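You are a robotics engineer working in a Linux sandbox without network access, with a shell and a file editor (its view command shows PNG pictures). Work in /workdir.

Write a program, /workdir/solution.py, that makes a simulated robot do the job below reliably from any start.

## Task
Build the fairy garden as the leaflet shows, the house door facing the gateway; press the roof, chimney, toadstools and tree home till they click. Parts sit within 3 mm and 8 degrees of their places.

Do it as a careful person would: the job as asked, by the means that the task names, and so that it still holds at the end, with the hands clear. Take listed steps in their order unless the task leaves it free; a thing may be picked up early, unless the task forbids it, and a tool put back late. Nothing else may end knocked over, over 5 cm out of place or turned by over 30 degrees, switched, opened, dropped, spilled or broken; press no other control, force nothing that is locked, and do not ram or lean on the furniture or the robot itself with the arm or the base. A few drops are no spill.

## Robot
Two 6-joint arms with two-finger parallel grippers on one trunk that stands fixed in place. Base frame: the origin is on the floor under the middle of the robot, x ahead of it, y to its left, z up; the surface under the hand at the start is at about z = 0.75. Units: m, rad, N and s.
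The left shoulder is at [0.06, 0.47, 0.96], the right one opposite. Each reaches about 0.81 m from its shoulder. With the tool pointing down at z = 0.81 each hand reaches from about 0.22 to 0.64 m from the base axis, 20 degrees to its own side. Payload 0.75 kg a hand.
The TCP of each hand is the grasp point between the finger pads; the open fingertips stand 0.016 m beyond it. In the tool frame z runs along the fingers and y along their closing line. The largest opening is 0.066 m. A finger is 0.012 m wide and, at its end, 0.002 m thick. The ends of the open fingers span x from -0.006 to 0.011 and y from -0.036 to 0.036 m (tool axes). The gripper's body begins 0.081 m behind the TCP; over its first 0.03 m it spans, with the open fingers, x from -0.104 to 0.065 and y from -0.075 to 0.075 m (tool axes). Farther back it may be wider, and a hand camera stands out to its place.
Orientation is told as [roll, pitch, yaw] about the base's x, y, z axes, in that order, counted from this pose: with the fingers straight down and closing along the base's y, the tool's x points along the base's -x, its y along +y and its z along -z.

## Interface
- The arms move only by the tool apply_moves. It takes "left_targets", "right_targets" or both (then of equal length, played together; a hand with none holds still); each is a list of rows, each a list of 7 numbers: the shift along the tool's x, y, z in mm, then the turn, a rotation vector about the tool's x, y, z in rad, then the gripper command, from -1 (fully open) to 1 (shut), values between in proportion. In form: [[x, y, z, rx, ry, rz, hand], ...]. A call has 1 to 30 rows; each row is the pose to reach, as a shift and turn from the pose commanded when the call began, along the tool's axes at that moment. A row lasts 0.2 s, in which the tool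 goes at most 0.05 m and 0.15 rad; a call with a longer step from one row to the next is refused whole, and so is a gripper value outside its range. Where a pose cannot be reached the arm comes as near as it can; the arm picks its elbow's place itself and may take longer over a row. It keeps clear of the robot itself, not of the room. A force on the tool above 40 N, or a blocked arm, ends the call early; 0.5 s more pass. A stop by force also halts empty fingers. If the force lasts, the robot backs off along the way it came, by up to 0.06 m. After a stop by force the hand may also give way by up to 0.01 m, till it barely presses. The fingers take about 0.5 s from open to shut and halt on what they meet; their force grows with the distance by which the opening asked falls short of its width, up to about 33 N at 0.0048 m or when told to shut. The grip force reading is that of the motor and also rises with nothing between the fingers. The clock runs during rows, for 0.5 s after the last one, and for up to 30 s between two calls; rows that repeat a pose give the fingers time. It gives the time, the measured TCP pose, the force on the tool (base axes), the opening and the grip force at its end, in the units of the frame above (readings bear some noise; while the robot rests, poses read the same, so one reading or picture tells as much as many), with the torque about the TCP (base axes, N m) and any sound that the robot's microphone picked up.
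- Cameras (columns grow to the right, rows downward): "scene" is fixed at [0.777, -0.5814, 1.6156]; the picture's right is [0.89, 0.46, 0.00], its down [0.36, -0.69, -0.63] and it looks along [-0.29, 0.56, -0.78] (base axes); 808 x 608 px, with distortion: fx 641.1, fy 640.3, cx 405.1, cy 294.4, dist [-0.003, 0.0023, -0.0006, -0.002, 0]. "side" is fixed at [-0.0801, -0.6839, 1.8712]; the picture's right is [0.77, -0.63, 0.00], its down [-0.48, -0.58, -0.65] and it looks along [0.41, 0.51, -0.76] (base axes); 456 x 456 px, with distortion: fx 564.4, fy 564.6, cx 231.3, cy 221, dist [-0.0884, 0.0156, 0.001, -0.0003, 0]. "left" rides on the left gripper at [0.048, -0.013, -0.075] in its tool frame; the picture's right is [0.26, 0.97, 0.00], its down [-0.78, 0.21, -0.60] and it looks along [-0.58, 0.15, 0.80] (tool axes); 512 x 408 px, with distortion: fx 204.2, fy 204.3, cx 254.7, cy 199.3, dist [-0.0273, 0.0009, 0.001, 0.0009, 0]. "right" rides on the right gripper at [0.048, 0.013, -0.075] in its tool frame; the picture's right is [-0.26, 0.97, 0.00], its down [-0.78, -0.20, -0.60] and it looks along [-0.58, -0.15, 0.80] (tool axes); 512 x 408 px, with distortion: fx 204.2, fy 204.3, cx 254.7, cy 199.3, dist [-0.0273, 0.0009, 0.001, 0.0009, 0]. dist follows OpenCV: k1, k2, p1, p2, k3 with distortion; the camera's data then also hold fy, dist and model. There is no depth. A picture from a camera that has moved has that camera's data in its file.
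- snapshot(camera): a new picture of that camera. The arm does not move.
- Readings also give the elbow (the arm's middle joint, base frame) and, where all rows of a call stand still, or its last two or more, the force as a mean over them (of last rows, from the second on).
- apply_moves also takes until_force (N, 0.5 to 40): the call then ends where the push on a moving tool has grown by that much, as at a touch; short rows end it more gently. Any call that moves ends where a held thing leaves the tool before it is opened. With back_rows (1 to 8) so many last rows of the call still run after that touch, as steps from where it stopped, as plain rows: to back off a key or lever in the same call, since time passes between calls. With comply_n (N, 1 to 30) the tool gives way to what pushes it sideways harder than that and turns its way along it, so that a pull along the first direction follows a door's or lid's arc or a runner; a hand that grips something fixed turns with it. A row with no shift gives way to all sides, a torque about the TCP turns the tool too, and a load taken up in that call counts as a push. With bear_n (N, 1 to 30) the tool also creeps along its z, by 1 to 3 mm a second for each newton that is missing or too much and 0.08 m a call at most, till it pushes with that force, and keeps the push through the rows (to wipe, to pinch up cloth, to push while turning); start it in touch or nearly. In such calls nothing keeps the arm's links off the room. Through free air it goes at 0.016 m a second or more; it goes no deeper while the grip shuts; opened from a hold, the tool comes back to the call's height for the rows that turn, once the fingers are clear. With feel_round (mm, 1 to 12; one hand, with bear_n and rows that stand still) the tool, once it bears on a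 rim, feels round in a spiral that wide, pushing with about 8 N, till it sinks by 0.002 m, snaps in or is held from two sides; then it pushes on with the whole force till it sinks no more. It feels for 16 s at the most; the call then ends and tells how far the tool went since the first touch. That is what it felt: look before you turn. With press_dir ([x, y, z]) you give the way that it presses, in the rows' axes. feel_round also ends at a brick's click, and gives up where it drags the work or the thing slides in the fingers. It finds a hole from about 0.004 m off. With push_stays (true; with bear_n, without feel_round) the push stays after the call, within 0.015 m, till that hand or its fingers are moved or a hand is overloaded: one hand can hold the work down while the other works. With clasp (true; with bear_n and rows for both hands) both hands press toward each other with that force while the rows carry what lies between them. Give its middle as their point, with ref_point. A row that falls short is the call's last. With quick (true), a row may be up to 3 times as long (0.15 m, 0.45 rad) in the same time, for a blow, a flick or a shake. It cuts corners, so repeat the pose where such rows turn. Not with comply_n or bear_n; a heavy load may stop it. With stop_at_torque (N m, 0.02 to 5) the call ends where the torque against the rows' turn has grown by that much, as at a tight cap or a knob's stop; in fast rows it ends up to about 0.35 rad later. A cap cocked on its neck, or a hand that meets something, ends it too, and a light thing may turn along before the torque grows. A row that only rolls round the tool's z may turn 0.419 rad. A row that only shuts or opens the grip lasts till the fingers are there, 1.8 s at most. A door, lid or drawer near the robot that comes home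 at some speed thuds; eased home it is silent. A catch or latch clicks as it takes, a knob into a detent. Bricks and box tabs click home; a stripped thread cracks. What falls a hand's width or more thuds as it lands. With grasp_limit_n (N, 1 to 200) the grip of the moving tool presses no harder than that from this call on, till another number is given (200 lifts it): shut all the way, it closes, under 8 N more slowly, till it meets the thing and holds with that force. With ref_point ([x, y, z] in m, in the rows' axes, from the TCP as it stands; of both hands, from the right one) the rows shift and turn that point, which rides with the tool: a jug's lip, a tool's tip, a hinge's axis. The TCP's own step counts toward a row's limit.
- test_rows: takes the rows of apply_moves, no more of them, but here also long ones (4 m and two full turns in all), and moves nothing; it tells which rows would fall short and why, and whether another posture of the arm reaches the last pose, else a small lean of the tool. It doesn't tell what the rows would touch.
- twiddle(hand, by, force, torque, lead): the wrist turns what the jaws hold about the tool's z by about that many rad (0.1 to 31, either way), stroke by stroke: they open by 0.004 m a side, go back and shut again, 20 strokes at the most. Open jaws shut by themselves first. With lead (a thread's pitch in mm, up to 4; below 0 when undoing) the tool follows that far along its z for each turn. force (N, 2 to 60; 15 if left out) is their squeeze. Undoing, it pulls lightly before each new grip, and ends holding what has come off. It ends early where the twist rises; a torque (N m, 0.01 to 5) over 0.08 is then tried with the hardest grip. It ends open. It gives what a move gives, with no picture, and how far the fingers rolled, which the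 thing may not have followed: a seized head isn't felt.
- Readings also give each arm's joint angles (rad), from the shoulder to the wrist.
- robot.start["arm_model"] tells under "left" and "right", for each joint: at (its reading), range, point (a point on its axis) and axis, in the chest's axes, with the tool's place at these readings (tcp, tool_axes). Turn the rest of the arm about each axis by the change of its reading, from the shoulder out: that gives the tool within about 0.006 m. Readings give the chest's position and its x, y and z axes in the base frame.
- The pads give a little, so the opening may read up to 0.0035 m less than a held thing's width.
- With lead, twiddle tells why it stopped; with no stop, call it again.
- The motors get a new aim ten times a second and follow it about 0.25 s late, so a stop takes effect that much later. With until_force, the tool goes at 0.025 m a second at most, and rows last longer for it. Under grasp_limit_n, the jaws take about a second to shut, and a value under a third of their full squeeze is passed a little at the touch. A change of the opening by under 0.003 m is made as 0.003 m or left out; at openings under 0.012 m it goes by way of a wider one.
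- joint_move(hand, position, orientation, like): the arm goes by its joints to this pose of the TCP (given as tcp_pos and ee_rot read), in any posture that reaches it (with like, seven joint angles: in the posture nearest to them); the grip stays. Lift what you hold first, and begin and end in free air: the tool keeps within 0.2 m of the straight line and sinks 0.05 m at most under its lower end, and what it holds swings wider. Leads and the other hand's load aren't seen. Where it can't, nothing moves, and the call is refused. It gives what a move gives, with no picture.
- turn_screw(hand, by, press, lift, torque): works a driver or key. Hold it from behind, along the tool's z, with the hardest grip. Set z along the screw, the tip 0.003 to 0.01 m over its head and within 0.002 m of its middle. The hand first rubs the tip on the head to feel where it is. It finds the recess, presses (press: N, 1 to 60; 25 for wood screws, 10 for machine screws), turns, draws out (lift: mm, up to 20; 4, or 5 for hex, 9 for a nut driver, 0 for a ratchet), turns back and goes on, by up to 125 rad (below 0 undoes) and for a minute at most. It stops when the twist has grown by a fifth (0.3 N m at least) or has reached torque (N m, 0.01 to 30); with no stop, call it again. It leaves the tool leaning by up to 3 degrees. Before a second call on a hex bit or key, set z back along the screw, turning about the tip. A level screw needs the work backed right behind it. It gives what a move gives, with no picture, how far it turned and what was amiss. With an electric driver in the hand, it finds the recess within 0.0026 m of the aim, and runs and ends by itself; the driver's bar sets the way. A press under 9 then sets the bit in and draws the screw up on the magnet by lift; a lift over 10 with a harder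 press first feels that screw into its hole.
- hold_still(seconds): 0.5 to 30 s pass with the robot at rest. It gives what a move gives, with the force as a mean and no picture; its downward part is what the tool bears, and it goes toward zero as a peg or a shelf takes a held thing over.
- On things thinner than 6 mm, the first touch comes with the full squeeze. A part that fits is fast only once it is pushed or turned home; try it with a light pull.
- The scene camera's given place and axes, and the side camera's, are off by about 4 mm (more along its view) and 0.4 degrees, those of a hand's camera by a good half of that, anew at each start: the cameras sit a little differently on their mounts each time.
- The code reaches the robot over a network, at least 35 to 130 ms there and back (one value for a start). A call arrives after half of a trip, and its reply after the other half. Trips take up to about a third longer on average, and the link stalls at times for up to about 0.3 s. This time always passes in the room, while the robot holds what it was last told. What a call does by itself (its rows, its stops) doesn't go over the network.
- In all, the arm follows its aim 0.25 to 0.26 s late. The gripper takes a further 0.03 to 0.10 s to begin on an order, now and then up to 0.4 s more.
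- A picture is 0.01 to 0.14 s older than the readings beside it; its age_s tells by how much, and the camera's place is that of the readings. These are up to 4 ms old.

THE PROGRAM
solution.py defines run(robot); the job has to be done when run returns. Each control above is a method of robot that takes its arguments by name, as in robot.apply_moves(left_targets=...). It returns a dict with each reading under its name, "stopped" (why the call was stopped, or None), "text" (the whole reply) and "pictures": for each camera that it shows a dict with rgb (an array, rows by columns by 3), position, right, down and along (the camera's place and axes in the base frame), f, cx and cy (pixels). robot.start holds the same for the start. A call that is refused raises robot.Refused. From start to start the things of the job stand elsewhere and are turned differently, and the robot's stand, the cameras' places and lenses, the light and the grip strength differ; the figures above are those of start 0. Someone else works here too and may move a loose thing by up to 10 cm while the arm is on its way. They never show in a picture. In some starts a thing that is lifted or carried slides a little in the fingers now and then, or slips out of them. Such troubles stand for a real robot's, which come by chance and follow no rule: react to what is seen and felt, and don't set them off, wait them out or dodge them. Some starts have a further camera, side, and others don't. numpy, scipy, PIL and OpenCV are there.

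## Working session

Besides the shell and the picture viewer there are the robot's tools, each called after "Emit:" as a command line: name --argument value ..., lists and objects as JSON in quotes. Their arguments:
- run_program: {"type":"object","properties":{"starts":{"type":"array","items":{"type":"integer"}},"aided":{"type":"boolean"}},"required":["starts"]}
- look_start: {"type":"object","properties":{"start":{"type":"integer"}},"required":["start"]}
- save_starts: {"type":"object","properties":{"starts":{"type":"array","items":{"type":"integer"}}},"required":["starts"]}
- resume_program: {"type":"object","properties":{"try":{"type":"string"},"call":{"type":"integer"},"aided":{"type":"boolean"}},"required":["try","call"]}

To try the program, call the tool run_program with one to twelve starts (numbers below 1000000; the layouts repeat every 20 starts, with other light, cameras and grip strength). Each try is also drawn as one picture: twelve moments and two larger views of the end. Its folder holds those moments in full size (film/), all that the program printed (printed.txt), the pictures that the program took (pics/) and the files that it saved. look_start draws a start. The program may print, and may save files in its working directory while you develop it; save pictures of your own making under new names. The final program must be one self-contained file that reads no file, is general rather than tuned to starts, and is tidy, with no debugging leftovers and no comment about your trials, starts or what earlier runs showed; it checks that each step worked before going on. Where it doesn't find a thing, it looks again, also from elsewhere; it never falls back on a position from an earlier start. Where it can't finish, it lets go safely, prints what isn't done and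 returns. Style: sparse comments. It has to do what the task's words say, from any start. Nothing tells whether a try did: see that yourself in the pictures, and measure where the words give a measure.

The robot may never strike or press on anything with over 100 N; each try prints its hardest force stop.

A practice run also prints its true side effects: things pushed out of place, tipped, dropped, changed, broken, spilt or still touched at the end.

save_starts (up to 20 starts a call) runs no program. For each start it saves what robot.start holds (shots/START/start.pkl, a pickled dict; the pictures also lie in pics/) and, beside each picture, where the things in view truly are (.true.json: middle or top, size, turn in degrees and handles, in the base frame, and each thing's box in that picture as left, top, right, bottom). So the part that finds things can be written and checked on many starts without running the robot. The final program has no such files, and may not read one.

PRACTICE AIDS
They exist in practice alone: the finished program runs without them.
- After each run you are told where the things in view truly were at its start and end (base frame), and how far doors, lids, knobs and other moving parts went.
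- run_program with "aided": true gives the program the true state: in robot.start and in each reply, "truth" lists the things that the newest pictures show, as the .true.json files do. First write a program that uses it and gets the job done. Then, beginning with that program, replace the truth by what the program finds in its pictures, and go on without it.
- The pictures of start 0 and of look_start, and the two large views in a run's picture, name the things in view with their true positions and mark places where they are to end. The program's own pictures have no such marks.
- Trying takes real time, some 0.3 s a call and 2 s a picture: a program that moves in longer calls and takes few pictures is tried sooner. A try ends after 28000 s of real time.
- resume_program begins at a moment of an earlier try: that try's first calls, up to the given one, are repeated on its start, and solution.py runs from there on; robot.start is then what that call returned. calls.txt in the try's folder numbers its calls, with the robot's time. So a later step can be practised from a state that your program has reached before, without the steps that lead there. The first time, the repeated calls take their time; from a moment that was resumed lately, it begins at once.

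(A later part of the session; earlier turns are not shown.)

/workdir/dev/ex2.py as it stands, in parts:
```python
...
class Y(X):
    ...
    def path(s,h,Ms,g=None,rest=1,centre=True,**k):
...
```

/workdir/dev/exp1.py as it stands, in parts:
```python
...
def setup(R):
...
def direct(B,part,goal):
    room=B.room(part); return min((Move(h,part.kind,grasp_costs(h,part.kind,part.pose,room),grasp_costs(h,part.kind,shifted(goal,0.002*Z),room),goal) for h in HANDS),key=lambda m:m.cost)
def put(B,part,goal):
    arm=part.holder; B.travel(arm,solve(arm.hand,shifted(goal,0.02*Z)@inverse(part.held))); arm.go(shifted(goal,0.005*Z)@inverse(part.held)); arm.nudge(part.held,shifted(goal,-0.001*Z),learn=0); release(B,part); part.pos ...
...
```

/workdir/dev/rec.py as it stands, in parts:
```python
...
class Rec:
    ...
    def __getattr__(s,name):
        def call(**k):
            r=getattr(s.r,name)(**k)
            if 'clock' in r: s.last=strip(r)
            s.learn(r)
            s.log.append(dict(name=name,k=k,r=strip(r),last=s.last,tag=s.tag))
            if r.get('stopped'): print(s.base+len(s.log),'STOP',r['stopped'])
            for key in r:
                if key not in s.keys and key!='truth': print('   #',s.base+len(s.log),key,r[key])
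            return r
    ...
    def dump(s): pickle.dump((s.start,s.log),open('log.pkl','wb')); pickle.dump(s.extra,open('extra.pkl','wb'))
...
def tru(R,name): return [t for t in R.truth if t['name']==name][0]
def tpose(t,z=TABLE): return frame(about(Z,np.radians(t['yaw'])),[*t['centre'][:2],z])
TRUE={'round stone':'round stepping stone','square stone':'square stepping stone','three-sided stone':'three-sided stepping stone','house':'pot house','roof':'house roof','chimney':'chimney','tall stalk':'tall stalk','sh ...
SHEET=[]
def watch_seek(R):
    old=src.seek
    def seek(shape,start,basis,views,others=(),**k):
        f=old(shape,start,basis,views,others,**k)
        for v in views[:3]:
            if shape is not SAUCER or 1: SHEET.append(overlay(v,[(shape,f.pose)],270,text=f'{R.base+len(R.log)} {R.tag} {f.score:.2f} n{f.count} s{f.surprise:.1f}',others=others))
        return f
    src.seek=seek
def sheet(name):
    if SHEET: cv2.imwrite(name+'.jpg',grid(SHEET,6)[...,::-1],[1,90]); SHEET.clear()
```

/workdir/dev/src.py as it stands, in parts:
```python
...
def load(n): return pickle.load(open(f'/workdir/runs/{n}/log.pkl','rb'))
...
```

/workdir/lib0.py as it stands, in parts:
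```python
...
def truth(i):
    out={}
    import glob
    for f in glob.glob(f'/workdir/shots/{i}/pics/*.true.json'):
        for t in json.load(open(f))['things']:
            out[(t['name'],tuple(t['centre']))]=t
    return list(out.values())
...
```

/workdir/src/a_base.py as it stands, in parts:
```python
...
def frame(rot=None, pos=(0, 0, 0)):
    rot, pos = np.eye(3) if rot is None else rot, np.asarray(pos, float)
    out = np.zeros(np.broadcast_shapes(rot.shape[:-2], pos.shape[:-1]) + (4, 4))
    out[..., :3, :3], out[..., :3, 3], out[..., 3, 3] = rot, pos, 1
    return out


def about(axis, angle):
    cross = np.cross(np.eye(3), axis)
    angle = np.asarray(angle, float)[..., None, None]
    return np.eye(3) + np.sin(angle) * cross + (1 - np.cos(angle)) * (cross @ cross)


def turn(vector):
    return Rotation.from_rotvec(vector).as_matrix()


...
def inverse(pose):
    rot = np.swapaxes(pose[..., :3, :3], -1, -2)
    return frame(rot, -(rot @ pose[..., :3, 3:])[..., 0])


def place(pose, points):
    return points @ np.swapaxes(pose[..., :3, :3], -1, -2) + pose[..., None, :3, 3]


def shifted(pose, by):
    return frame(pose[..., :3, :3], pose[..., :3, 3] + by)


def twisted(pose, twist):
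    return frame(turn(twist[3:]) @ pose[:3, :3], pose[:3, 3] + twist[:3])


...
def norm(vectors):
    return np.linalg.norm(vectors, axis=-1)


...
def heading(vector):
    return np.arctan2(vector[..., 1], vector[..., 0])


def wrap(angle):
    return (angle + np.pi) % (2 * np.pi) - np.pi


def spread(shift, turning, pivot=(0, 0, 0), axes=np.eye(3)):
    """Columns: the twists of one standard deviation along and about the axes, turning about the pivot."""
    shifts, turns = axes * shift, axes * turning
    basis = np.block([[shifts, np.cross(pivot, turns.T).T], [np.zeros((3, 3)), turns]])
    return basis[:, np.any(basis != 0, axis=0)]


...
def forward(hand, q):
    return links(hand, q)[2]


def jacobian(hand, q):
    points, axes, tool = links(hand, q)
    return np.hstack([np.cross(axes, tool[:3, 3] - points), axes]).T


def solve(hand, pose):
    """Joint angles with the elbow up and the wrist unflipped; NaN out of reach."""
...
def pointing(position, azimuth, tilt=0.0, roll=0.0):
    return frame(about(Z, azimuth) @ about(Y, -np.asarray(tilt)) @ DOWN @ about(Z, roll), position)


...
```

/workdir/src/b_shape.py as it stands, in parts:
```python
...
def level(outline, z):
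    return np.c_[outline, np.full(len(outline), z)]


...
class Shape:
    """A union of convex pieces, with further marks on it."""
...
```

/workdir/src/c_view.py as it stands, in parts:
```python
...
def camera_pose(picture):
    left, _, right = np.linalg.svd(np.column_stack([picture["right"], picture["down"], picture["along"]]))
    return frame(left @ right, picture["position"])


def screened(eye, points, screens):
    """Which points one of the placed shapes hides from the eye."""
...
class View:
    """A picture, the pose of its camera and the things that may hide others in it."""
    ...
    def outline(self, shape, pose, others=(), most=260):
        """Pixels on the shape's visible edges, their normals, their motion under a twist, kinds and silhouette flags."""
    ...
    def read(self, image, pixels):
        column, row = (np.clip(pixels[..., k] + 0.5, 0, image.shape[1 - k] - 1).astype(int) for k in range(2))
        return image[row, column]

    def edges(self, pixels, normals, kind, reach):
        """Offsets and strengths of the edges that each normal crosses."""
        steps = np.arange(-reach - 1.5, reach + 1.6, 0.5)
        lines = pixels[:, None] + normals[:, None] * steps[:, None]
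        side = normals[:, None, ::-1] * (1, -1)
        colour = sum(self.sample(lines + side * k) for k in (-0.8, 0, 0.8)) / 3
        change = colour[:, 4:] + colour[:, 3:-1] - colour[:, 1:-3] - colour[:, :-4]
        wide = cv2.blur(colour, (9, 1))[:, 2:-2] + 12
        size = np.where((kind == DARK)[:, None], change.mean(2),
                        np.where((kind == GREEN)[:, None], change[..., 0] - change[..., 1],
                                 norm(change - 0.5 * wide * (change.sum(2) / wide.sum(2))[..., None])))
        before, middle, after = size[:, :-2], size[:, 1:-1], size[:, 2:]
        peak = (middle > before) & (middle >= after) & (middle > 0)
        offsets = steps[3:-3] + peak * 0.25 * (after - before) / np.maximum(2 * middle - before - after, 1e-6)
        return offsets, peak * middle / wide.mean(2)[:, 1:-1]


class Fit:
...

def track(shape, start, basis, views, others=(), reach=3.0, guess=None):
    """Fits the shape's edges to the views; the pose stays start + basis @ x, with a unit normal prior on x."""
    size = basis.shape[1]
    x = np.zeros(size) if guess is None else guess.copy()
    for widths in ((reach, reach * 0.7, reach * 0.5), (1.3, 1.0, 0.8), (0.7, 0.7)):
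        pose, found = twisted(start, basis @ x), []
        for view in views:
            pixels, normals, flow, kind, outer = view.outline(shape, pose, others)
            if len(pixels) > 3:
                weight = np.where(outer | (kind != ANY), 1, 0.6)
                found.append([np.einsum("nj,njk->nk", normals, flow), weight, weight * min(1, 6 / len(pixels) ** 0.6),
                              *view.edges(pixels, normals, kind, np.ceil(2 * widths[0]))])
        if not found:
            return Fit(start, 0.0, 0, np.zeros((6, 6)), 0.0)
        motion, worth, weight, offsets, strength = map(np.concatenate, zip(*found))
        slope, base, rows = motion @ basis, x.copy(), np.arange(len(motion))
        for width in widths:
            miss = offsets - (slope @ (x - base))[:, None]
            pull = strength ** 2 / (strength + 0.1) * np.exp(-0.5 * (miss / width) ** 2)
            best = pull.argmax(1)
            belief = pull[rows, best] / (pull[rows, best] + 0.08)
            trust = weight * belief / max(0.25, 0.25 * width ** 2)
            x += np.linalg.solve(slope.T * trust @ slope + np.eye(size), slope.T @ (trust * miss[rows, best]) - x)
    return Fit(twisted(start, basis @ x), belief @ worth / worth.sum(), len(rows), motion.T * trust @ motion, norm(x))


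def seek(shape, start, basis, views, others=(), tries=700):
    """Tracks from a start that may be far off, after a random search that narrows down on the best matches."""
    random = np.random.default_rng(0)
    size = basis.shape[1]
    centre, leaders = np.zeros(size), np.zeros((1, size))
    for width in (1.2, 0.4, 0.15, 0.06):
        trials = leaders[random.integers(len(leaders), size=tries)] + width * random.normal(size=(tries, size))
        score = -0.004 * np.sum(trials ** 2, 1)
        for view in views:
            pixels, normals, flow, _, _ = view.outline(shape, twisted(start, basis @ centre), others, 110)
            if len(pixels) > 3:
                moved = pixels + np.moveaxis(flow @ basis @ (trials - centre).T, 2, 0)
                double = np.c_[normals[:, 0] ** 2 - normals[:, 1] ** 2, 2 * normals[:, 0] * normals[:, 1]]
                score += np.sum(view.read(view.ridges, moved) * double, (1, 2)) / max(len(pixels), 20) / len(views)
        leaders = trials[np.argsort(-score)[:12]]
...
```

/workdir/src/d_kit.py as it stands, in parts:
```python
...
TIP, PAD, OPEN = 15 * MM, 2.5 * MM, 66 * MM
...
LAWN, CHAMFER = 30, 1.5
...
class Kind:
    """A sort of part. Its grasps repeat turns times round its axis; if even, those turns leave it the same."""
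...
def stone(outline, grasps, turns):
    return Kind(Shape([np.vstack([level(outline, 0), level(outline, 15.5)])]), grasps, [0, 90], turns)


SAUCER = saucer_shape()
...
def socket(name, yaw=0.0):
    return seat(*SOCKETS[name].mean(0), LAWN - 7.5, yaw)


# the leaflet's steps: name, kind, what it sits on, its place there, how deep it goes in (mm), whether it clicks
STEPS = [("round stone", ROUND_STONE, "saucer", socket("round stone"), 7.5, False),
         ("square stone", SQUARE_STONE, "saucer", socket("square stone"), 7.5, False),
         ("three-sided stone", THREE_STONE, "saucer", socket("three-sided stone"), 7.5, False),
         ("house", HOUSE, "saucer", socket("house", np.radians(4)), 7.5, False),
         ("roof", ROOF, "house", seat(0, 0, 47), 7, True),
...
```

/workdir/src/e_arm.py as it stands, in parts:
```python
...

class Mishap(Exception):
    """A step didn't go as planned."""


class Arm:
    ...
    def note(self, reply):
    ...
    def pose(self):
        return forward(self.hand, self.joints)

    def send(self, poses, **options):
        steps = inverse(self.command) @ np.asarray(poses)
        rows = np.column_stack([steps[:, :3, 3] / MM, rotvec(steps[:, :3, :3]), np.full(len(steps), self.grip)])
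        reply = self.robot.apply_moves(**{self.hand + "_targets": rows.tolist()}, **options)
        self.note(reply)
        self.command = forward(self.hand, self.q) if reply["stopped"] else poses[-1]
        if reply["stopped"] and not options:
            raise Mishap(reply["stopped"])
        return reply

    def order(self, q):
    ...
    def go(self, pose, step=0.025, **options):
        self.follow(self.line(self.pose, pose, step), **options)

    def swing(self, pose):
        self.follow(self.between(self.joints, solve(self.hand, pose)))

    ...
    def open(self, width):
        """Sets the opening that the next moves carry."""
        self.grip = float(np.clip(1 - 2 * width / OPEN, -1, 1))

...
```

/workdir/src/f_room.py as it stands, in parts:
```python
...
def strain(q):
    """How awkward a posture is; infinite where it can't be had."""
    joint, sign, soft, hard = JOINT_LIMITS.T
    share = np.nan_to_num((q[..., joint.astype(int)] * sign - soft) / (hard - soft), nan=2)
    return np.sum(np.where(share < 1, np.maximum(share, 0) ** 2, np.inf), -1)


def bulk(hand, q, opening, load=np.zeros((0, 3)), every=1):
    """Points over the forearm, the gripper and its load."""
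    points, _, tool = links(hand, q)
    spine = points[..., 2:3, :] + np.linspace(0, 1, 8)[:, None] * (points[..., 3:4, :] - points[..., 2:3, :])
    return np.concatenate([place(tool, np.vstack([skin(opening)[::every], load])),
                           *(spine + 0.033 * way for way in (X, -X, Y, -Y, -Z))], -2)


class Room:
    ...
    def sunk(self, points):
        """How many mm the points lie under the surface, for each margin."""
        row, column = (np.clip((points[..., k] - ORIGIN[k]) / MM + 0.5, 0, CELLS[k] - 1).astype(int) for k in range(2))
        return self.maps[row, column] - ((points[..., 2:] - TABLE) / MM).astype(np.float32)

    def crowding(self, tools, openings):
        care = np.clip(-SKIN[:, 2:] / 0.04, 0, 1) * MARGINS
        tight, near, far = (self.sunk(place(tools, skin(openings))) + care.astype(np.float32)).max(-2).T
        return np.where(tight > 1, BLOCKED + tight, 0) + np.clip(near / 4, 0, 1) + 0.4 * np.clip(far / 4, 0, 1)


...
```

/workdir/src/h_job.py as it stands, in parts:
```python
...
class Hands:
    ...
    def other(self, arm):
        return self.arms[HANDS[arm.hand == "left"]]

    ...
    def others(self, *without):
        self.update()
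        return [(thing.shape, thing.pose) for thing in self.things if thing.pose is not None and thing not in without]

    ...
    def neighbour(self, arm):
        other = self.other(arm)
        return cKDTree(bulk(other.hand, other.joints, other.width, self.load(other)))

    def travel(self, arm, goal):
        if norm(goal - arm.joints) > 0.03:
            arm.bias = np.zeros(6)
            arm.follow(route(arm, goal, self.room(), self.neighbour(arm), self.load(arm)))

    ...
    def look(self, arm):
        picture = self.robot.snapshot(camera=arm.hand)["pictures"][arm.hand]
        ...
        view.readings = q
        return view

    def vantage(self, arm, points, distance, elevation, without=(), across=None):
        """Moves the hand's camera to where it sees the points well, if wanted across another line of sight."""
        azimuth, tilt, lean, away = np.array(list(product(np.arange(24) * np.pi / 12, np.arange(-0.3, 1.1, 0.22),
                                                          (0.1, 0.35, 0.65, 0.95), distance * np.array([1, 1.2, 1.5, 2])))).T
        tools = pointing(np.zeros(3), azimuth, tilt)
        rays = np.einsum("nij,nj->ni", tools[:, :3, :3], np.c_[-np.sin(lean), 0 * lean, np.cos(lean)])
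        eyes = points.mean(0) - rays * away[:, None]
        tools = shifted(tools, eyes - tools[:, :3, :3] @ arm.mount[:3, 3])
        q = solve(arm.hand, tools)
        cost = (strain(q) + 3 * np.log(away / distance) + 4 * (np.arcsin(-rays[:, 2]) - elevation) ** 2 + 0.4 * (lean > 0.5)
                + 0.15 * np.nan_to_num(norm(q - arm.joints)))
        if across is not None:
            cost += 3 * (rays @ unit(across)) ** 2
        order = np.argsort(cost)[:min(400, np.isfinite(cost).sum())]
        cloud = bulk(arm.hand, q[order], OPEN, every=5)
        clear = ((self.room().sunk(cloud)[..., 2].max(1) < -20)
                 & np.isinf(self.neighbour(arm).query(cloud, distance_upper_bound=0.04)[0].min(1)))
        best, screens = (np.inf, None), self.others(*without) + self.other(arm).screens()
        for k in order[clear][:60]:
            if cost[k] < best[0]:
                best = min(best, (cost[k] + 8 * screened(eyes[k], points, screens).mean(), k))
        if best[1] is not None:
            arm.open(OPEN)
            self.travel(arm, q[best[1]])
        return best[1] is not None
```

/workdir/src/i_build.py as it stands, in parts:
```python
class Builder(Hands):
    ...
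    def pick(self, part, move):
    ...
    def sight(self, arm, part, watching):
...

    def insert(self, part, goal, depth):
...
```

```bash
cd /workdir/dev; cat > stiff.py <<'E'
from src import *
def state(r,h):
    q=np.delete(r[h+'_joint angles'],2)*((-1,1,1,-1,1,-1) if h=='left' else 1)
    return q,jacobian(h,q).T@np.r_[r[h+'_wrist_force'],r[h+'_moment']]
for run in sys.argv[1:]:
    st,log=load(run); L=[e for e in log if e['name']=='apply_moves']
    for h in HANDS:
      for i,e in enumerate(L):
        if h+'_targets' not in e['k']: continue
        if norm(np.array(e['r'][h+'_wrist_force']))>10.5:
            j=i-1
            while norm(np.array(L[j]['r'][h+'_wrist_force']))>5: j-=1
            q0,t0=state(L[j]['r'],h); T=forward(h,q0)
            for f in L[j+1:i+1]:
                if h+'_targets' in f['k']: row=np.array(f['k'][h+'_targets'][-1]); T=T@frame(turn(row[3:6]),row[:3]*MM)
            q1,t1=state(e['r'],h); d=q1-solve(h,T); print(run,i,h,'defl',(d*1000).round(1),'tau',(t1-t0).round(2),'kp',((t1-t0)/d).round(0))
E
python stiff.py 011_start0 006_start0
```

```text
011_start0 34 left defl [ 54.6  22.2 -12.6  24.1 -10.    6.7] tau [ 4.02 -0.47 -3.18  1.39 -2.26  0.08] kp [ 74. -21. 253.  58. 225.  12.]
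011_start0 62 right defl [  1.  -39.6  -0.1  -2.5   4.7  -2.7] tau [-0.29 -5.07 -0.42  0.    1.47 -0.  ] kp [-289.  128. 3103.   -2.  313.    0.]
011_start0 63 right defl [  1.  -46.    0.   -1.   10.9  -1.9] tau [-0.37 -7.29 -0.97 -0.03  1.81 -0.05] kp [   -364.     159. -146566.      29.     166.      24.]
011_start0 64 right defl [  1.  -30.9   4.9   0.2  -9.   -3.7] tau [-0.32 -5.17 -0.92 -0.01  0.98 -0.05] kp [-321.  167. -190.  -81. -109.   12.]
011_start0 81 right defl [  1.2 -10.5   7.6  -9.3   6.3  -2.6] tau [-0.6  -2.19  1.09 -0.22  2.13 -0.01] kp [-490.  209.  144.   23.  335.    3.]
011_start0 82 right defl [  1.2 -16.5   5.6  -7.9  11.9  -5.6] tau [-0.09 -3.91  0.37 -0.2   2.26  0.04] kp [-77. 237.  67.  25. 189.  -8.]
011_start0 83 right defl [  1.2 -20.7   3.8  -8.5  19.4  -6.6] tau [-0.39 -5.22  0.08 -0.43  2.63  0.  ] kp [-327.  252.   22.   51.  135.   -1.]
011_start0 84 right defl [  1.2  -8.1   8.5 -11.8   3.3   0.6] tau [ 0.11 -2.66  0.78 -0.09  1.99  0.05] kp [ 89. 328.  93.   7. 610.  82.]
011_start0 100 right defl [-0.7 -6.8 -1.   2.1  6.6  1.7] tau [-0.14 -5.35 -2.04  0.04  0.58  0.01] kp [ 188.  781. 2106.   19.   88.    6.]
011_start0 101 right defl [ -0.7 -13.   -1.3   2.5  13.    0.8] tau [-0.31 -6.82 -2.57  0.    0.73  0.04] kp [ 424.  525. 2011.    1.   56.   55.]
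006_start0 96 left defl [ 24.8  12.8 -30.9   5.1 -11.    8. ] tau [ 2.19 -2.31 -5.74  0.83 -3.8   0.08] kp [  88. -180.  186.  162.  346.   10.]
006_start0 97 left defl [ 34.8   8.8 -25.4  14.5 -12.3  -2.2] tau [ 3.13 -1.87 -5.35  1.06 -3.52 -0.1 ] kp [  90. -212.  211.   73.  286.   44.]
006_start0 98 left defl [ 44.2   3.8 -17.6  13.5 -13.8  -3.1] tau [ 3.75 -2.17 -5.24  1.25 -3.2  -0.21] kp [  85. -576.  297.   93.  231.   67.]
006_start0 99 left defl [ 51.2   4.3 -21.9  14.6 -10.9  -2.7] tau [ 3.96 -2.22 -4.67  1.19 -2.77 -0.26] kp [  77. -514.  214.   81.  255.   97.]
006_start0 100 left defl [ 49.7   5.9 -24.   22.8  -5.  -13.7] tau [ 4.46 -2.97 -4.5   1.41 -2.19 -0.34] kp [  90. -503.  187.   62.  438.   25.]
006_start0 5 right defl [  2.8  -8.6  -6.8 -47.1   8.4  54.1] tau [ 0.15 -2.85 -1.57  0.1  -0.41  0.04] kp [ 54. 332. 229.  -2. -49.   1.]
```

```bash
cd /workdir/dev; python - <<'E'
s=open('rec.py').read()
s=s.replace("if key not in s.keys and key!='truth':","if key not in s.keys and not any(w in key for w in ('truth','joints allow','taken','mean force','stopped in')):")
open('rec.py','w').write(s)
s=open('../src/e_arm.py').read()
s=s.replace('''        self.command = poses[-1]
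        self.note(reply)
        return reply
''','''        self.note(reply)
        self.command = forward(self.hand, self.q) if reply["stopped"] else poses[-1]
        if reply["stopped"] and not options:
            raise Mishap(reply["stopped"])
        return reply
''')
s=s.replace('''class Dropped(Exception):
    pass
''','''class Mishap(Exception):
    """A step didn't go as planned."""
''')
open('../src/e_arm.py','w').write(s)
E
cat > /workdir/solution.py <<'E'
import sys; sys.path.insert(0,'/workdir/dev')
from exp1 import *
def run(robot):
    R=Rec(robot)
    try: main(R)
    finally: R.dump(); sheet('last')
def main(R):
    B=setup(R); watch_seek(R); arms=B.arms; a=arms['right']; out=[]; R.extra['st']=out
    house=B.by['house']
    for k in range(4):
        R.tag='house'; goal=frame(house.pose[:3,:3]@about(Z,0.5*(-1)**k),house.pose[:3,3]); m=direct(B,house,goal)
        az=heading(house.pose[:3,3]-SHOULDER['right']); tl=(-0.42,0.42,0,-0.42)[k]
        m.grasp=inverse(house.pose)@pointing(house.pose[:3,3]+Z*(0.040,0.040,0.040,0.034)[k],az+(1.2,0,0,1.2)[k],tl)@frame(pos=(-PAD,0,(0.006,0.006,0.006,0.012)[k]-TIP))
        try:
            B.pick(house,m); P=a.pose
            for d in ((0.0,0.05,0.03),(0,-0.0,0.03),(0.03,0.05,0.03),(0,0,0)):
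                a.swing(shifted(P,np.array(d))); v=B.look(a); t=tru(R,'pot house'); print('   ',a.width,(place(inverse(a.pose),np.array(t['centre']))[0]*1000).round(1),t['tilt'])
            put(B,house,m.goal)
        except Mishap as e:
            print('mishap',e); house.holder=None; a.open(OPEN); a.go(shifted(a.pose,0.04*Z)); B.look(a); t=tru(R,'pot house'); print(t); house.pose=tpose(t)
    room=B.room()
    for tilt,near in ((0.0,(0.36,-0.05)),(0.9,(0.42,-0.05))):
        c=[np.array([x,y,TABLE]) for x in np.arange(0.28,0.5,0.01) for y in np.arange(-0.25,0.0,0.01)]; c.sort(key=lambda p:norm(p[:2]-near))
        for p in c:
            M=pointing(p,heading(p-SHOULDER['right'])+(0.5 if tilt else 0),tilt)@frame(pos=(0,0,-TIP))
            if room.crowding(shifted(M,0.006*Z)[None],np.array([0.02]))[0]<0.01 and strain(solve('right',M))<0.3: break
        a.open(0); B.travel(a,solve('right',shifted(M,0.03*Z))); a.go(shifted(M,0.004*Z)); R.tag='stiff'; q0=solve('right',a.command); down=solve('right',shifted(a.command,-0.022*Z))-q0
        for d in [down*0.3,down*0.6,down]+[down+s*e*amp for e,amp in zip(np.eye(6),(0.03,0.02,0.02,0.04,0.025,0.04)) for s in (1,-1)]+[down,down*0]:
            T=forward('right',q0+d); mid=twisted(a.command,gap(a.command,T)/2); r=a.send([mid,T,T,T,T]); w=np.r_[r['right_mean force'],r['right_moment']]; out.append((tilt,q0+d,a.q,w))
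            print((d*1000).round(0),'defl',((a.q-q0-d)*1000).round(1),'tau',(jacobian('right',a.q).T@w).round(2),'F',w[:3].round(1),(gap(M,a.pose)[:3]*1000).round(1))
        a.go(shifted(M,0.05*Z))
E
cd /workdir; python -c "import solution"
```

```text
(no output)
```

Emit:
run_program --starts '[0,5]' --aided true

```text
start 0: the program crashed; ended at 200 s after 134 calls; force stops 0; side effects: none; picture: runs/012_start0/film.png
truly, at the start (base frame, m): garden saucer middle [0.539, 0.013, 0.767], turned -94.0 degrees; pot house middle [0.506, -0.404, 0.777], turned -88.0 degrees; round stepping stone middle [0.436, -0.342, 0.758], turned 97.0 degrees; square stepping stone middle [0.556, -0.168, 0.758], turned -123.0 degrees; three-sided stepping stone middle [0.507, -0.161, 0.758], turned 79.0 degrees; little flower pot middle [0.708, -0.285, 0.769], turned 154.0 degrees; fence panel middle [0.422, 0.335, 0.78], turned -93.0 degrees; fence panel middle [0.467, 0.333, 0.78], turned -93.0 degrees; fence panel middle [0.512, 0.331, 0.78], turned -93.0 degrees; garden gateway middle [0.557, 0.329, 0.798], turned -93.0 degrees; house roof middle [0.426, -0.239, 0.768], turned 21.0 degrees; chimney middle [0.354, 0.378, 0.756], turned 162.0 degrees; tall stalk middle [0.626, 0.196, 0.757], turned 53.0 degrees; red toadstool cap middle [0.358, -0.066, 0.76], turned -125.0 degrees; short stalk middle [0.628, 0.397, 0.757], turned -4.0 degrees; orange toadstool cap middle [0.268, -0.263, 0.759], turned -140.0 degrees
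truly, at the end (base frame, m): garden saucer middle [0.539, 0.013, 0.767], turned -94.0 degrees; pot house middle [0.51, -0.398, 0.777], turned -89.0 degrees; round stepping stone middle [0.436, -0.342, 0.758], turned 97.0 degrees; square stepping stone middle [0.556, -0.168, 0.758], turned -123.0 degrees; three-sided stepping stone middle [0.507, -0.161, 0.758], turned 79.0 degrees; little flower pot middle [0.708, -0.285, 0.769], turned 154.0 degrees; fence panel middle [0.422, 0.335, 0.78], turned -93.0 degrees; fence panel middle [0.467, 0.333, 0.78], turned -93.0 degrees; fence panel middle [0.512, 0.331, 0.78], turned -93.0 degrees; garden gateway middle [0.557, 0.329, 0.798], turned -93.0 degrees; house roof middle [0.426, -0.239, 0.768], turned 21.0 degrees; chimney middle [0.354, 0.378, 0.756], turned 162.0 degrees; tall stalk middle [0.626, 0.196, 0.757], turned 53.0 degrees; red toadstool cap middle [0.358, -0.066, 0.76], turned -125.0 degrees; short stalk middle [0.628, 0.397, 0.757], turned -4.0 degrees; orange toadstool cap middle [0.268, -0.263, 0.759], turned -140.0 degrees
 2.  40. -41.   0.] defl [ -5.6 -23.3   1.8 -17.1  33.3   2.5] tau [ -0.8  -11.6   -2.87  -0.4    2.79  -0.15] F [ -5.3 -10.1  26.3] [ 3.4 -0.6  1.5]
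[  0.  39.   2. -40. -41.   0.] defl [ 14.  -23.8   3.7   9.   31.4   4.5] tau [  1.64 -10.44  -1.65   0.57   3.2    0.02] F [-11.   -9.9  24.9] [ 2.5 -0.1  1.3]
[  0.  39.   2.  -0. -16.   0.] defl [  4.3 -24.    3.3  -3.1   7.8   2.4] tau [ 0.26 -9.88 -3.3   0.02  1.43 -0.04] F [-4.3 -5.1 20.7] [ 2.7 -0.4  1.5]
[  0.  39.   2.  -0. -66.   0.] defl [  3.2 -24.8   5.3  -1.8  53.1   2.5] tau [  0.39 -11.7   -0.89   0.06   4.48  -0.07] F [-12.3 -15.8  29.5] [ 3.2 -0.2  1.4]
[  0.  39.   2.  -0. -41.  40.] defl [  3.1 -24.8   5.3  -2.9  27.9  -3.6] tau [  0.42 -11.13  -2.61   0.11   2.77  -0.06] F [-7.3 -8.9 25.4] [ 3.4 -0.3  1.4]
[  0.  39.   2.  -0. -41. -40.] defl [  3.2 -24.9   5.1  -0.2  27.8  14.3] tau [  0.54 -11.11  -2.95   0.29   2.45   0.11] F [-6.9 -7.4 24.8] [3.1 0.1 1.5]
[  0.  39.   2.  -0. -41.   0.] defl [  2.9 -24.9   5.1  -0.2  27.8  -7.5] tau [  0.37 -10.23  -1.64   0.01   3.07  -0.11] F [ -8.8 -11.2  24.3] [ 3.2 -0.   1.5]
[ 0.  0.  0. -0. -0.  0.] defl [ 2.6 14.4  7.1 -0.3  3.4 -4. ] tau [ 0.37 -0.7  -0.03  0.09  0.24 -0.06] F [-1.3 -0.9  1.7] [ 1.3 -2.8  1.5]
   # 133 right hand out of reach, approached as far as the arm can row 1 (row 1: joint 6 at its end (1 is at the shoulder); short by 0.016 m and 0.0 rad)
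Traceback (most recent call last):
  File "solution.py", line 5, in run
    try: main(R)
         ~~~~^^^
  File "solution.py", line 29, in main
    T=forward('right',q0+d); mid=twisted(a.command,gap(a.command,T)/2); r=a.send([mid,T,T,T,T]); w=np.r_[r['right_mean force'],r['right_moment']]; out.append((tilt,q0+d,a.q,w))
                                                                          ~~~~~~^^^^^^^^^^^^^^^
  File "/workdir/src/e_arm.py", line 59, in send
    reply = self.robot.apply_moves(**{self.hand + "_targets": rows.tolist()}, **options)
  File "/workdir/dev/rec.py", line 12, in call
    r=getattr(s.r,name)(**k)
Refused: row 1 steps farther than a row can; nothing moved

start 5: the program crashed; ended at 58 s after 32 calls; force stops 0; side effects: none; picture: runs/012_start5/film.png
truly, at the start (base frame, m): garden saucer middle [0.545, 0.09, 0.767], turned -90.0 degrees; pot house middle [0.715, -0.307, 0.777], turned -48.0 degrees; round stepping stone middle [0.383, -0.226, 0.758], turned -165.0 degrees; square stepping stone middle [0.492, -0.107, 0.758], turned -6.0 degrees; three-sided stepping stone middle [0.512, -0.238, 0.758], turned 20.0 degrees; little flower pot middle [0.584, -0.175, 0.769], turned -87.0 degrees; fence panel middle [0.424, 0.398, 0.78], turned -79.0 degrees; fence panel middle [0.468, 0.407, 0.78], turned -79.0 degrees; fence panel middle [0.513, 0.415, 0.78], turned -79.0 degrees; garden gateway middle [0.557, 0.423, 0.798], turned -79.0 degrees; house roof middle [0.662, -0.2, 0.768], turned -161.0 degrees; chimney middle [0.392, 0.459, 0.757], turned 124.0 degrees; tall stalk middle [0.368, 0.023, 0.757], turned 55.0 degrees; red toadstool cap middle [0.554, -0.103, 0.76], turned -68.0 degrees; short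 stalk middle [0.486, 0.242, 0.757], turned 146.0 degrees; orange toadstool cap middle [0.423, -0.131, 0.759], turned -52.0 degrees
truly, at the end (base frame, m): garden saucer middle [0.545, 0.09, 0.767], turned -90.0 degrees; pot house middle [0.715, -0.307, 0.777], turned -48.0 degrees; round stepping stone middle [0.383, -0.226, 0.758], turned -165.0 degrees; square stepping stone middle [0.492, -0.107, 0.758], turned -6.0 degrees; three-sided stepping stone middle [0.512, -0.238, 0.758], turned 20.0 degrees; little flower pot middle [0.584, -0.175, 0.769], turned -87.0 degrees; fence panel middle [0.424, 0.398, 0.78], turned -79.0 degrees; fence panel middle [0.468, 0.407, 0.78], turned -79.0 degrees; fence panel middle [0.513, 0.415, 0.78], turned -79.0 degrees; garden gateway middle [0.557, 0.423, 0.798], turned -79.0 degrees; house roof middle [0.662, -0.2, 0.768], turned -161.0 degrees; chimney middle [0.392, 0.459, 0.757], turned 124.0 degrees; tall stalk middle [0.368, 0.023, 0.757], turned 55.0 degrees; red toadstool cap middle [0.554, -0.103, 0.76], turned -68.0 degrees; short stalk middle [0.486, 0.242, 0.757], turned 146.0 degrees; orange toadstool cap middle [0.423, -0.131, 0.759], turned -52.0 degrees
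left 6 [  3.52  -6.86   7.49 -31.65  22.92  -0.98  -0.     0.42  -0.05  -0.19  -2.64  -0.    -0.46   3.2   -1.5   -5.     0.14  -0.53]
right 6 [ 18.84  -1.66   4.35 -47.13  20.07  33.92  -0.    -0.11   0.07   1.92  -1.2   -0.     0.45   1.11  -3.06  -2.81   0.26   0.03]
  r = _umath_linalg.det(a, signature=signature)
Traceback (most recent call last):
  File "solution.py", line 5, in run
    try: main(R)
         ~~~~^^^
  File "solution.py", line 15, in main
    B.pick(house,m); P=a.pose
    ~~~~~~^^^^^^^^^
  File "/workdir/src/i_build.py", line 25, in pick
    arm.go(backed(tool, 0.012), step=0.012)
    ~~~~~~^^^^^^^^^^^^^^^^^^^^^^^^^^^^^^^^^
  File "/workdir/src/e_arm.py", line 94, in go
    self.follow(self.line(self.pose, pose, step), **options)
    ~~~~~~~~~~~^^^^^^^^^^^^^^^^^^^^^^^^^^^^^^^^^^^^^^^^^^^^^
  File "/workdir/src/e_arm.py", line 78, in follow
    self.send(poses[k:k + 30])
    ~~~~~~~~~^^^^^^^^^^^^^^^^^
  File "/workdir/src/e_arm.py", line 58, in send
    rows = np.column_stack([steps[:, :3, 3] / MM, rotvec(steps[:, :3, :3]), np.full(len(steps), self.grip)])
                                                  ~~~~~~^^^^^^^^^^^^^^^^^^
  File "/workdir/src/a_base.py", line 37, in rotvec
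    return Rotation.from_matrix(rot).as_rotvec()
           ~~~~~~~~~~~~~~~~~~~~^^^^^
  File "scipy/spatial/transform/_rotation.pyx", line 1159, in scipy.spatial.transform._rotation.Rotation.from_matrix
numpy.linalg.LinAlgError: SVD did not converge
```

```bash
cd /workdir/runs; cut -c1-220 012_start0/printed.txt; grep -v defl 012_start5/printed.txt | cut -c1-220
```

```text
left 6 [ 1.73 -0.09  1.44 -7.38 15.3  15.25  0.    0.06  0.03  1.32 -1.46  0.    0.85 -0.3  -0.76 -3.49  1.89  0.11]
right 6 [ -2.32   3.71  -1.85   4.76  12.25 -26.6    0.     0.02  -0.04  -0.98   0.33  -0.01  -1.6    0.66   0.92  -2.83  -2.7   -0.37]
  pick house off [ 0.28  1.46  1.44 -3.95  5.11 -4.36] width 0.0467 0.046
    0.0467 [-3.5 -2.4 13.9] 0
    0.0467 [-3.1 -2.2 13.7] 0
    0.0467 [-3.5 -1.7 13.8] 0
    0.0467 [-2.6 -2.  14.2] 1
  pick house off [ 0.48  0.54  0.12 -2.65  0.15  3.97] width 0.0461 0.046
    0.0461 [ 5.4 -0.4 17. ] 1
    0.0461 [ 5.1  0.1 17.1] 1
    0.0461 [ 5.8 -0.8 17.4] 1
    0.0461 [ 4.8 -0.9 17.2] 1
  pick house off [ 1.24 -0.1   0.21  2.03 -4.91  0.53] width 0.0473 0.046
    0.0473 [-0.9  0.1 15.8] 1
    0.0473 [-1.5 -0.4 15.3] 0
    0.0473 [-1.5 -0.2 15.9] 1
    0.0473 [-1.4 -0.4 15.8] 1
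  pick house off [ 0.94  0.42 -0.21  0.57 -2.67  0.38] width 0.0513 0.046
    0.0513 [-0.4 -2.1  3.4] 0
    0.0513 [-0.2 -1.8  3.4] 0
    0.0513 [-0.5 -2.8  3.6] 0
    0.0513 [-0.6 -2.8  3.8] 0
[  0.  12.   1.  -0. -12.   0.] defl [ 1.3  4.4  3.2  3.7  6.3 -4.1] tau [ 0.28 -4.2  -2.2   0.09 -0.   -0.  ] F [0.1 0.9 7.7] [ 2.8 -0.7  1.4]
[  0.  24.   1.  -0. -25.   0.] defl [ 1.4 -8.1  3.7  3.8 17.9 -4.2] tau [ 0.49 -6.82 -1.96  0.1   1.32 -0.11] F [-4.  -4.2 14.9] [ 2.8 -0.7  1.5]
[  0.  39.   2.  -0. -41.   0.] defl [  1.8 -23.7   3.2   2.2  32.9  -2.5] tau [  0.32 -11.09  -3.13   0.1    2.31  -0.05] F [-5.8 -7.1 24.5] [ 2.9 -0.6  1.3]
[ 30.  39.   2.  -0. -41.   0.] defl [-23.8 -24.2   3.8  -8.9  31.2   1.6] tau [ -1.37 -11.32  -3.01  -0.45   2.52   0.04] F [-4.  -9.6 25.3] [ 2.8 -0.2  1.4]
[-30.  39.   2.  -0. -41.   0.] defl [ 30.9 -24.6   5.5   4.8  30.    1.4] tau [  2.51 -11.13  -3.04   0.84   2.38  -0.03] F [-9.4 -5.2 24.7] [ 3.  -0.7  1.2]
[  0.  59.   2.  -0. -41.   0.] defl [  1.  -45.4   6.9   4.8  27.8   1.5] tau [  0.44 -14.47  -3.66   0.21   3.29   0.07] F [ -9.1 -10.8  32.5] [ 3.  -0.5  1.2]
[  0.  19.   2.  -0. -41.   0.] defl [ 1.9 -9.8 14.6  1.9 20.8  2.8] tau [ 0.68 -7.87 -1.98  0.3   1.87  0.06] F [-5.5 -5.2 17.9] [ 2.9 -0.8  1.6]
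[  0.  39.  22.  -0. -41.   0.] defl [  1.8 -30.1  -4.3   2.3  19.2   2.7] tau [  0.34 -12.46  -4.92   0.11   1.26   0.02] F [-3.4 -3.5 25.2] [ 2.9 -0.8  1.5]
[  0.  39. -18.  -0. -41.   0.] defl [  1.8 -22.   19.8   2.1  36.7   2.7] tau [ 0.51 -9.21  0.77  0.23  4.75  0.06] F [-14.  -17.3  25.4] [ 3.  -0.6  1.3]
[  0.  39.   2.  40. -41.   0.] defl [ -5.6 -23.3   1.8 -17.1  33.3   2.5] tau [ -0.8  -11.6   -2.87  -0.4    2.79  -0.15] F [ -5.3 -10.1  26.3] [ 3.4 -0.6  1.5]
[  0.  39.   2. -40. -41.   0.] defl [ 14.  -23.8   3.7   9.   31.4   4.5] tau [  1.64 -10.44  -1.65   0.57   3.2    0.02] F [-11.   -9.9  24.9] [ 2.5 -0.1  1.3]
[  0.  39.   2.  -0. -16.   0.] defl [  4.3 -24.    3.3  -3.1   7.8   2.4] tau [ 0.26 -9.88 -3.3   0.02  1.43 -0.04] F [-4.3 -5.1 20.7] [ 2.7 -0.4  1.5]
[  0.  39.   2.  -0. -66.   0.] defl [  3.2 -24.8   5.3  -1.8  53.1   2.5] tau [  0.39 -11.7   -0.89   0.06   4.48  -0.07] F [-12.3 -15.8  29.5] [ 3.2 -0.2  1.4]
[  0.  39.   2.  -0. -41.  40.] defl [  3.1 -24.8   5.3  -2.9  27.9  -3.6] tau [  0.42 -11.13  -2.61   0.11   2.77  -0.06] F [-7.3 -8.9 25.4] [ 3.4 -0.3  1.4]
[  0.  39.   2.  -0. -41. -40.] defl [  3.2 -24.9   5.1  -0.2  27.8  14.3] tau [  0.54 -11.11  -2.95   0.29   2.45   0.11] F [-6.9 -7.4 24.8] [3.1 0.1 1.5]
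[  0.  39.   2.  -0. -41.   0.] defl [  2.9 -24.9   5.1  -0.2  27.8  -7.5] tau [  0.37 -10.23  -1.64   0.01   3.07  -0.11] F [ -8.8 -11.2  24.3] [ 3.2 -0.   1.5]
[ 0.  0.  0. -0. -0.  0.] defl [ 2.6 14.4  7.1 -0.3  3.4 -4. ] tau [ 0.37 -0.7  -0.03  0.09  0.24 -0.06] F [-1.3 -0.9  1.7] [ 1.3 -2.8  1.5]
   # 133 right hand out of reach, approached as far as the arm can row 1 (row 1: joint 6 at its end (1 is at the shoulder); short by 0.016 m and 0.0 rad)
Traceback (most recent call last):
  File "solution.py", line 5, in run
    try: main(R)
         ~~~~^^^
  File "solution.py", line 29, in main
    T=forward('right',q0+d); mid=twisted(a.command,gap(a.command,T)/2); r=a.send([mid,T,T,T,T]); w=np.r_[r['right_mean force'],r['right_moment']]; out.append((tilt,q0+d,a.q,w))
                                                                          ~~~~~~^^^^^^^^^^^^^^^
  File "/workdir/src/e_arm.py", line 59, in send
    reply = self.robot.apply_moves(**{self.hand + "_targets": rows.tolist()}, **options)
  File "/workdir/dev/rec.py", line 12, in call
    r=getattr(s.r,name)(**k)
Refused: row 1 steps farther than a row can; nothing moved
left 6 [  3.52  -6.86   7.49 -31.65  22.92  -0.98  -0.     0.42  -0.05  -0.19  -2.64  -0.    -0.46   3.2   -1.5   -5.     0.14  -0.53]
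right 6 [ 18.84  -1.66   4.35 -47.13  20.07  33.92  -0.    -0.11   0.07   1.92  -1.2   -0.     0.45   1.11  -3.06  -2.81   0.26   0.03]
numpy/linalg/_linalg.py:2431: RuntimeWarning: invalid value encountered in det
  r = _umath_linalg.det(a, signature=signature)
Traceback (most recent call last):
  File "solution.py", line 5, in run
    try: main(R)
         ~~~~^^^
  File "solution.py", line 15, in main
    B.pick(house,m); P=a.pose
    ~~~~~~^^^^^^^^^
  File "/workdir/src/i_build.py", line 25, in pick
    arm.go(backed(tool, 0.012), step=0.012)
    ~~~~~~^^^^^^^^^^^^^^^^^^^^^^^^^^^^^^^^^
  File "/workdir/src/e_arm.py", line 94, in go
    self.follow(self.line(self.pose, pose, step), **options)
    ~~~~~~~~~~~^^^^^^^^^^^^^^^^^^^^^^^^^^^^^^^^^^^^^^^^^^^^^
  File "/workdir/src/e_arm.py", line 78, in follow
    self.send(poses[k:k + 30])
    ~~~~~~~~~^^^^^^^^^^^^^^^^^
  File "/workdir/src/e_arm.py", line 58, in send
    rows = np.column_stack([steps[:, :3, 3] / MM, rotvec(steps[:, :3, :3]), np.full(len(steps), self.grip)])
                                                  ~~~~~~^^^^^^^^^^^^^^^^^^
  File "/workdir/src/a_base.py", line 37, in rotvec
    return Rotation.from_matrix(rot).as_rotvec()
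           ~~~~~~~~~~~~~~~~~~~~^^^^^
  File "scipy/spatial/transform/_rotation.pyx", line 1159, in scipy.spatial.transform._rotation.Rotation.from_matrix
numpy.linalg.LinAlgError: SVD did not converge
```

```bash
cd /workdir/src; python - <<'E'
s=open('c_view.py').read()
a=s.index('def track(')
s=s[:a]+'''def track(shape, start, basis, views, others=(), reach=3.0, guess=None):
    """Fits the shape's edges to the views; the pose stays start + basis @ x, with a unit normal prior on x.

    Blur swells or shrinks a silhouette, so each view adds one such unknown to x."""
    x = np.r_[np.zeros(basis.shape[1]) if guess is None else guess, np.zeros(len(views))]
    basis = np.c_[basis, np.zeros((6, len(views)))]
    for widths in ((reach, reach * 0.7, reach * 0.5), (1.3, 1.0, 0.8), (0.7, 0.7)):
        pose, found = twisted(start, basis @ x), []
        for view, own in zip(views, np.eye(len(x))[-len(views):]):
            pixels, normals, flow, kind, outer = view.outline(shape, pose, others)
            if len(pixels) > 3:
                weight, swell = np.where(outer | (kind != ANY), 1, 0.6), np.outer(0.3 * outer, own)
                found.append([np.einsum("nj,njk->nk", normals, flow), swell, weight, weight * min(1, 5 / len(pixels) ** 0.6),
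                              *view.edges(pixels + normals * (swell @ x)[:, None], normals, kind, np.ceil(2 * widths[0]))])
        if not found:
            return Fit(start, 0.0, 0, np.zeros((6, 6)), 0.0)
        motion, swell, worth, weight, offsets, strength = map(np.concatenate, zip(*found))
        slope, base, rows = motion @ basis + swell, x.copy(), np.arange(len(motion))
        for width in widths:
            miss = offsets - (slope @ (x - base))[:, None]
            pull = strength ** 2 / (strength + 0.1) * np.exp(-0.5 * (miss / width) ** 2)
            best = pull.argmax(1)
            belief = pull[rows, best] / (pull[rows, best] + 0.08)
            trust = weight * belief / max(0.25, 0.25 * width ** 2)
            x += np.linalg.solve(slope.T * trust @ slope + np.eye(len(x)), slope.T @ (trust * miss[rows, best]) - x)
    return Fit(twisted(start, basis @ x), belief @ worth / worth.sum(), len(rows), motion.T * trust @ motion, norm(x))


def seek(shape, start, basis, views, others=(), tries=700):
    """Tracks from a start that may be far off, after a random search that narrows down on the best matches."""
    random = np.random.default_rng(0)
    size = basis.shape[1]
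    centre, leaders = np.zeros(size), np.zeros((1, size))
    for width in (1.2, 0.4, 0.15, 0.06):
        trials = leaders[random.integers(len(leaders), size=tries)] + width * random.normal(size=(tries, size))
        score = -0.004 * np.sum(trials ** 2, 1)
        for view in views:
            pixels, normals, flow, _, _ = view.outline(shape, twisted(start, basis @ centre), others, 110)
            score += view.match(pixels + np.moveaxis(flow @ basis @ (trials - centre).T, 2, 0), normals) / len(views)
        leaders = trials[np.argsort(-score)[:12]]
        centre = leaders[0]
    return track(shape, start, basis, views, others, guess=centre)
'''
s=s.replace('''    def edges(self''','''    def match(self, pixels, normals):
        """How well edges with these normals show at the pixels."""
        double = np.c_[normals[:, 0] ** 2 - normals[:, 1] ** 2, 2 * normals[:, 0] * normals[:, 1]]
        return np.sum(self.read(self.ridges, pixels) * double, (-1, -2)) / max(len(normals), 20)

    def ground(self, pixels, z):
        """The points at this height that the pixels show."""
        matrix = np.array([[self.focal[0], 0, self.centre[0]], [0, self.focal[1], self.centre[1]], [0, 0, 1]])
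        flat = cv2.undistortPoints(np.reshape(pixels, (-1, 1, 2)).astype(float), matrix, self.dist)[:, 0]
        rays = np.c_[flat, np.ones(len(flat))] @ self.pose[:3, :3].T
        return self.pose[:3, 3] + rays * (z - self.pose[2, 3]) / np.minimum(rays[:, 2:], -1e-3)

    def edges(self''')
open('c_view.py','w').write(s)
s=open('d_kit.py').read()
s=s.replace('''    return Kind(Shape([np.vstack([level(outline, 0), level(outline, 15.5)])]), grasps, [0, 90], turns)''','''    return Kind(Shape([np.vstack([level(outline, 0), level(outline, 16), level(outline * 0.92, 17)])]), grasps, [0, 90], turns)''')
s=s.replace('LAWN - 7.5, yaw)','LAWN - 9, yaw)').replace('"), 7.5, False)','"), 9, False)').replace('(4)), 7.5, False)','(4)), 9, False)')
open('d_kit.py','w').write(s)
s=open('h_job.py').read()
a=s.index('    def vantage(')
s=s[:a]+'''    def vantage(self, arm, points, distance, dislike, without=()):
        """Moves the hand's camera to where it sees the points well; dislike rates the lines of sight."""
        azimuth, tilt, lean, away = np.array(list(product(np.arange(24) * np.pi / 12, np.arange(-0.3, 1.1, 0.22),
                                                          (0.1, 0.35, 0.65, 0.95), distance * np.array([1, 1.2, 1.5, 2])))).T
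        tools = pointing(np.zeros(3), azimuth, tilt)
        rays = np.einsum("nij,nj->ni", tools[:, :3, :3], np.c_[-np.sin(lean), 0 * lean, np.cos(lean)])
        eyes = points.mean(0) - rays * away[:, None]
        tools = shifted(tools, eyes - tools[:, :3, :3] @ arm.mount[:3, 3])
        q = solve(arm.hand, tools)
        cost = strain(q) + 3 * np.log(away / distance) + dislike(rays) + 0.5 * lean + 0.15 * np.nan_to_num(norm(q - arm.joints))
        order = np.argsort(cost)[:min(400, np.isfinite(cost).sum())]
        cloud = bulk(arm.hand, q[order], OPEN, every=5)
        clear = ((self.room().sunk(cloud)[..., 2].max(1) < -20)
                 & np.isinf(self.neighbour(arm).query(cloud, distance_upper_bound=0.04)[0].min(1)))
        best, screens = (np.inf, None), self.others(*without) + self.other(arm).screens()
        for k in order[clear][:60]:
            if cost[k] < best[0]:
                best = min(best, (cost[k] + 8 * screened(eyes[k], points, screens).mean(), k))
        if best[1] is not None:
            arm.open(OPEN)
            self.travel(arm, q[best[1]])
        return best[1] is not None


def sloping(elevation, azimuth=None):
    """Rates lines of sight by how far they are from this slope and bearing."""
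    def dislike(rays):
        aside = 0 if azimuth is None else wrap(heading(rays) - azimuth)
        return 4 * (np.arcsin(-rays[:, 2]) - elevation) ** 2 + 2 * aside ** 2
    return dislike
'''
open('h_job.py','w').write(s)
E
cat > g_find.py <<'E'


# ---------------------------------------------------------------- finding things

def shifts(reach, step):
    span = np.arange(-reach, reach + step / 2, step)
    return box(span, span, [0])


def find_saucer(view, others=()):
    """Fits the saucer to the largest patch of green."""
    red, green, blue = cv2.split(cv2.blur(view.image, (3, 3)))
    mask = cv2.morphologyEx(((green > 1.04 * red + 2) & (green > 1.2 * blue)).astype(np.uint8), cv2.MORPH_OPEN, np.ones((5, 5)))
    count, labels, stats, _ = cv2.connectedComponentsWithStats(mask)
    if count < 2:
        return None
    lawn = view.ground(np.argwhere(labels == 1 + stats[1:, cv2.CC_STAT_AREA].argmax())[::5, ::-1], TABLE + LAWN * MM)
    centre = np.r_[cv2.minEnclosingCircle(lawn[:, :2].astype(np.float32))[0], TABLE]
    moves, found = shifts(0.012, 0.003), []
    for pose in frame(about(Z, np.radians(np.arange(0, 360, 3))), centre):
        pixels, normals, flow, _, _ = view.outline(SAUCER, pose, others)
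        score = view.match(pixels + np.moveaxis(flow[..., :3] @ moves.T, 2, 0), normals)
        found.append((score.max(), shifted(pose, moves[score.argmax()])))
    basis = spread((0.004, 0.004, 0.005), (0.005, 0.005, 0.03))
    return max((seek(SAUCER, pose, basis, [view], others) for _, pose in sorted(found, key=lambda f: -f[0])[:4]),
               key=lambda fit: fit.score)
E
cd ../dev; cat > t.py <<'E'
from src import *
sys.path.insert(0,'/workdir'); import lib0
for i in map(int,sorted(os.listdir('/workdir/shots'),key=int)):
    st=lib0.load(i); p=st['pictures']['scene']; v=View(p,camera_pose(p)); t=time.time(); f=find_saucer(v); T=[t for t in lib0.truth(i) if t['name']=='garden saucer'][0]
    print(i,round(f.score,2),((f.pose[:3,3]-[*T['centre'][:2],TABLE])*1000).round(0),np.degrees(wrap(heading(f.pose[:3,0])-np.radians(T['yaw']))).round(1),round(time.time()-t,2),end=' | ' if i%2==0 else '\n')
E
python t.py
```

```text
0 0.94 [-2.  0.  6.] 0.0 0.23 | 1 0.73 [ 5. -0.  0.] -0.2 0.2
2 0.94 [9. 8. 2.] -0.0 0.21 | 3 0.73 [ 0. -3. -1.] 0.0 0.2
4 0.93 [-11.  -1.  -6.] 0.2 0.21 | 5 0.94 [6. 2. 1.] -0.2 0.2
6 0.91 [ -7. -11.  -0.] -0.7 0.21 | 7 0.93 [-7.  7. -3.] 0.4 0.22
8 0.93 [-1. -3.  2.] -0.1 0.21 | 9 0.92 [-2.  7.  3.] 0.2 0.21
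10 0.94 [-5.  6. -3.] -0.1 0.21 | 11 0.93 [-11.   6.   1.] -0.1 0.2
12 0.64 [ 1. 10. -0.] 0.1 0.19 | 13 0.49 [-2. -4.  3.] 0.0 0.21
14 0.93 [6. 8. 2.] -0.2 0.19 | 15 0.93 [-8.  3.  8.] -0.0 0.2
16 0.94 [  6. -14.  -4.] -0.4 0.21 | 17 0.94 [-6.  2.  7.] 0.1 0.2
18 0.94 [2. 2. 3.] 0.2 0.19 | 19 0.93 [2. 1. 4.] 0.2 0.2
```

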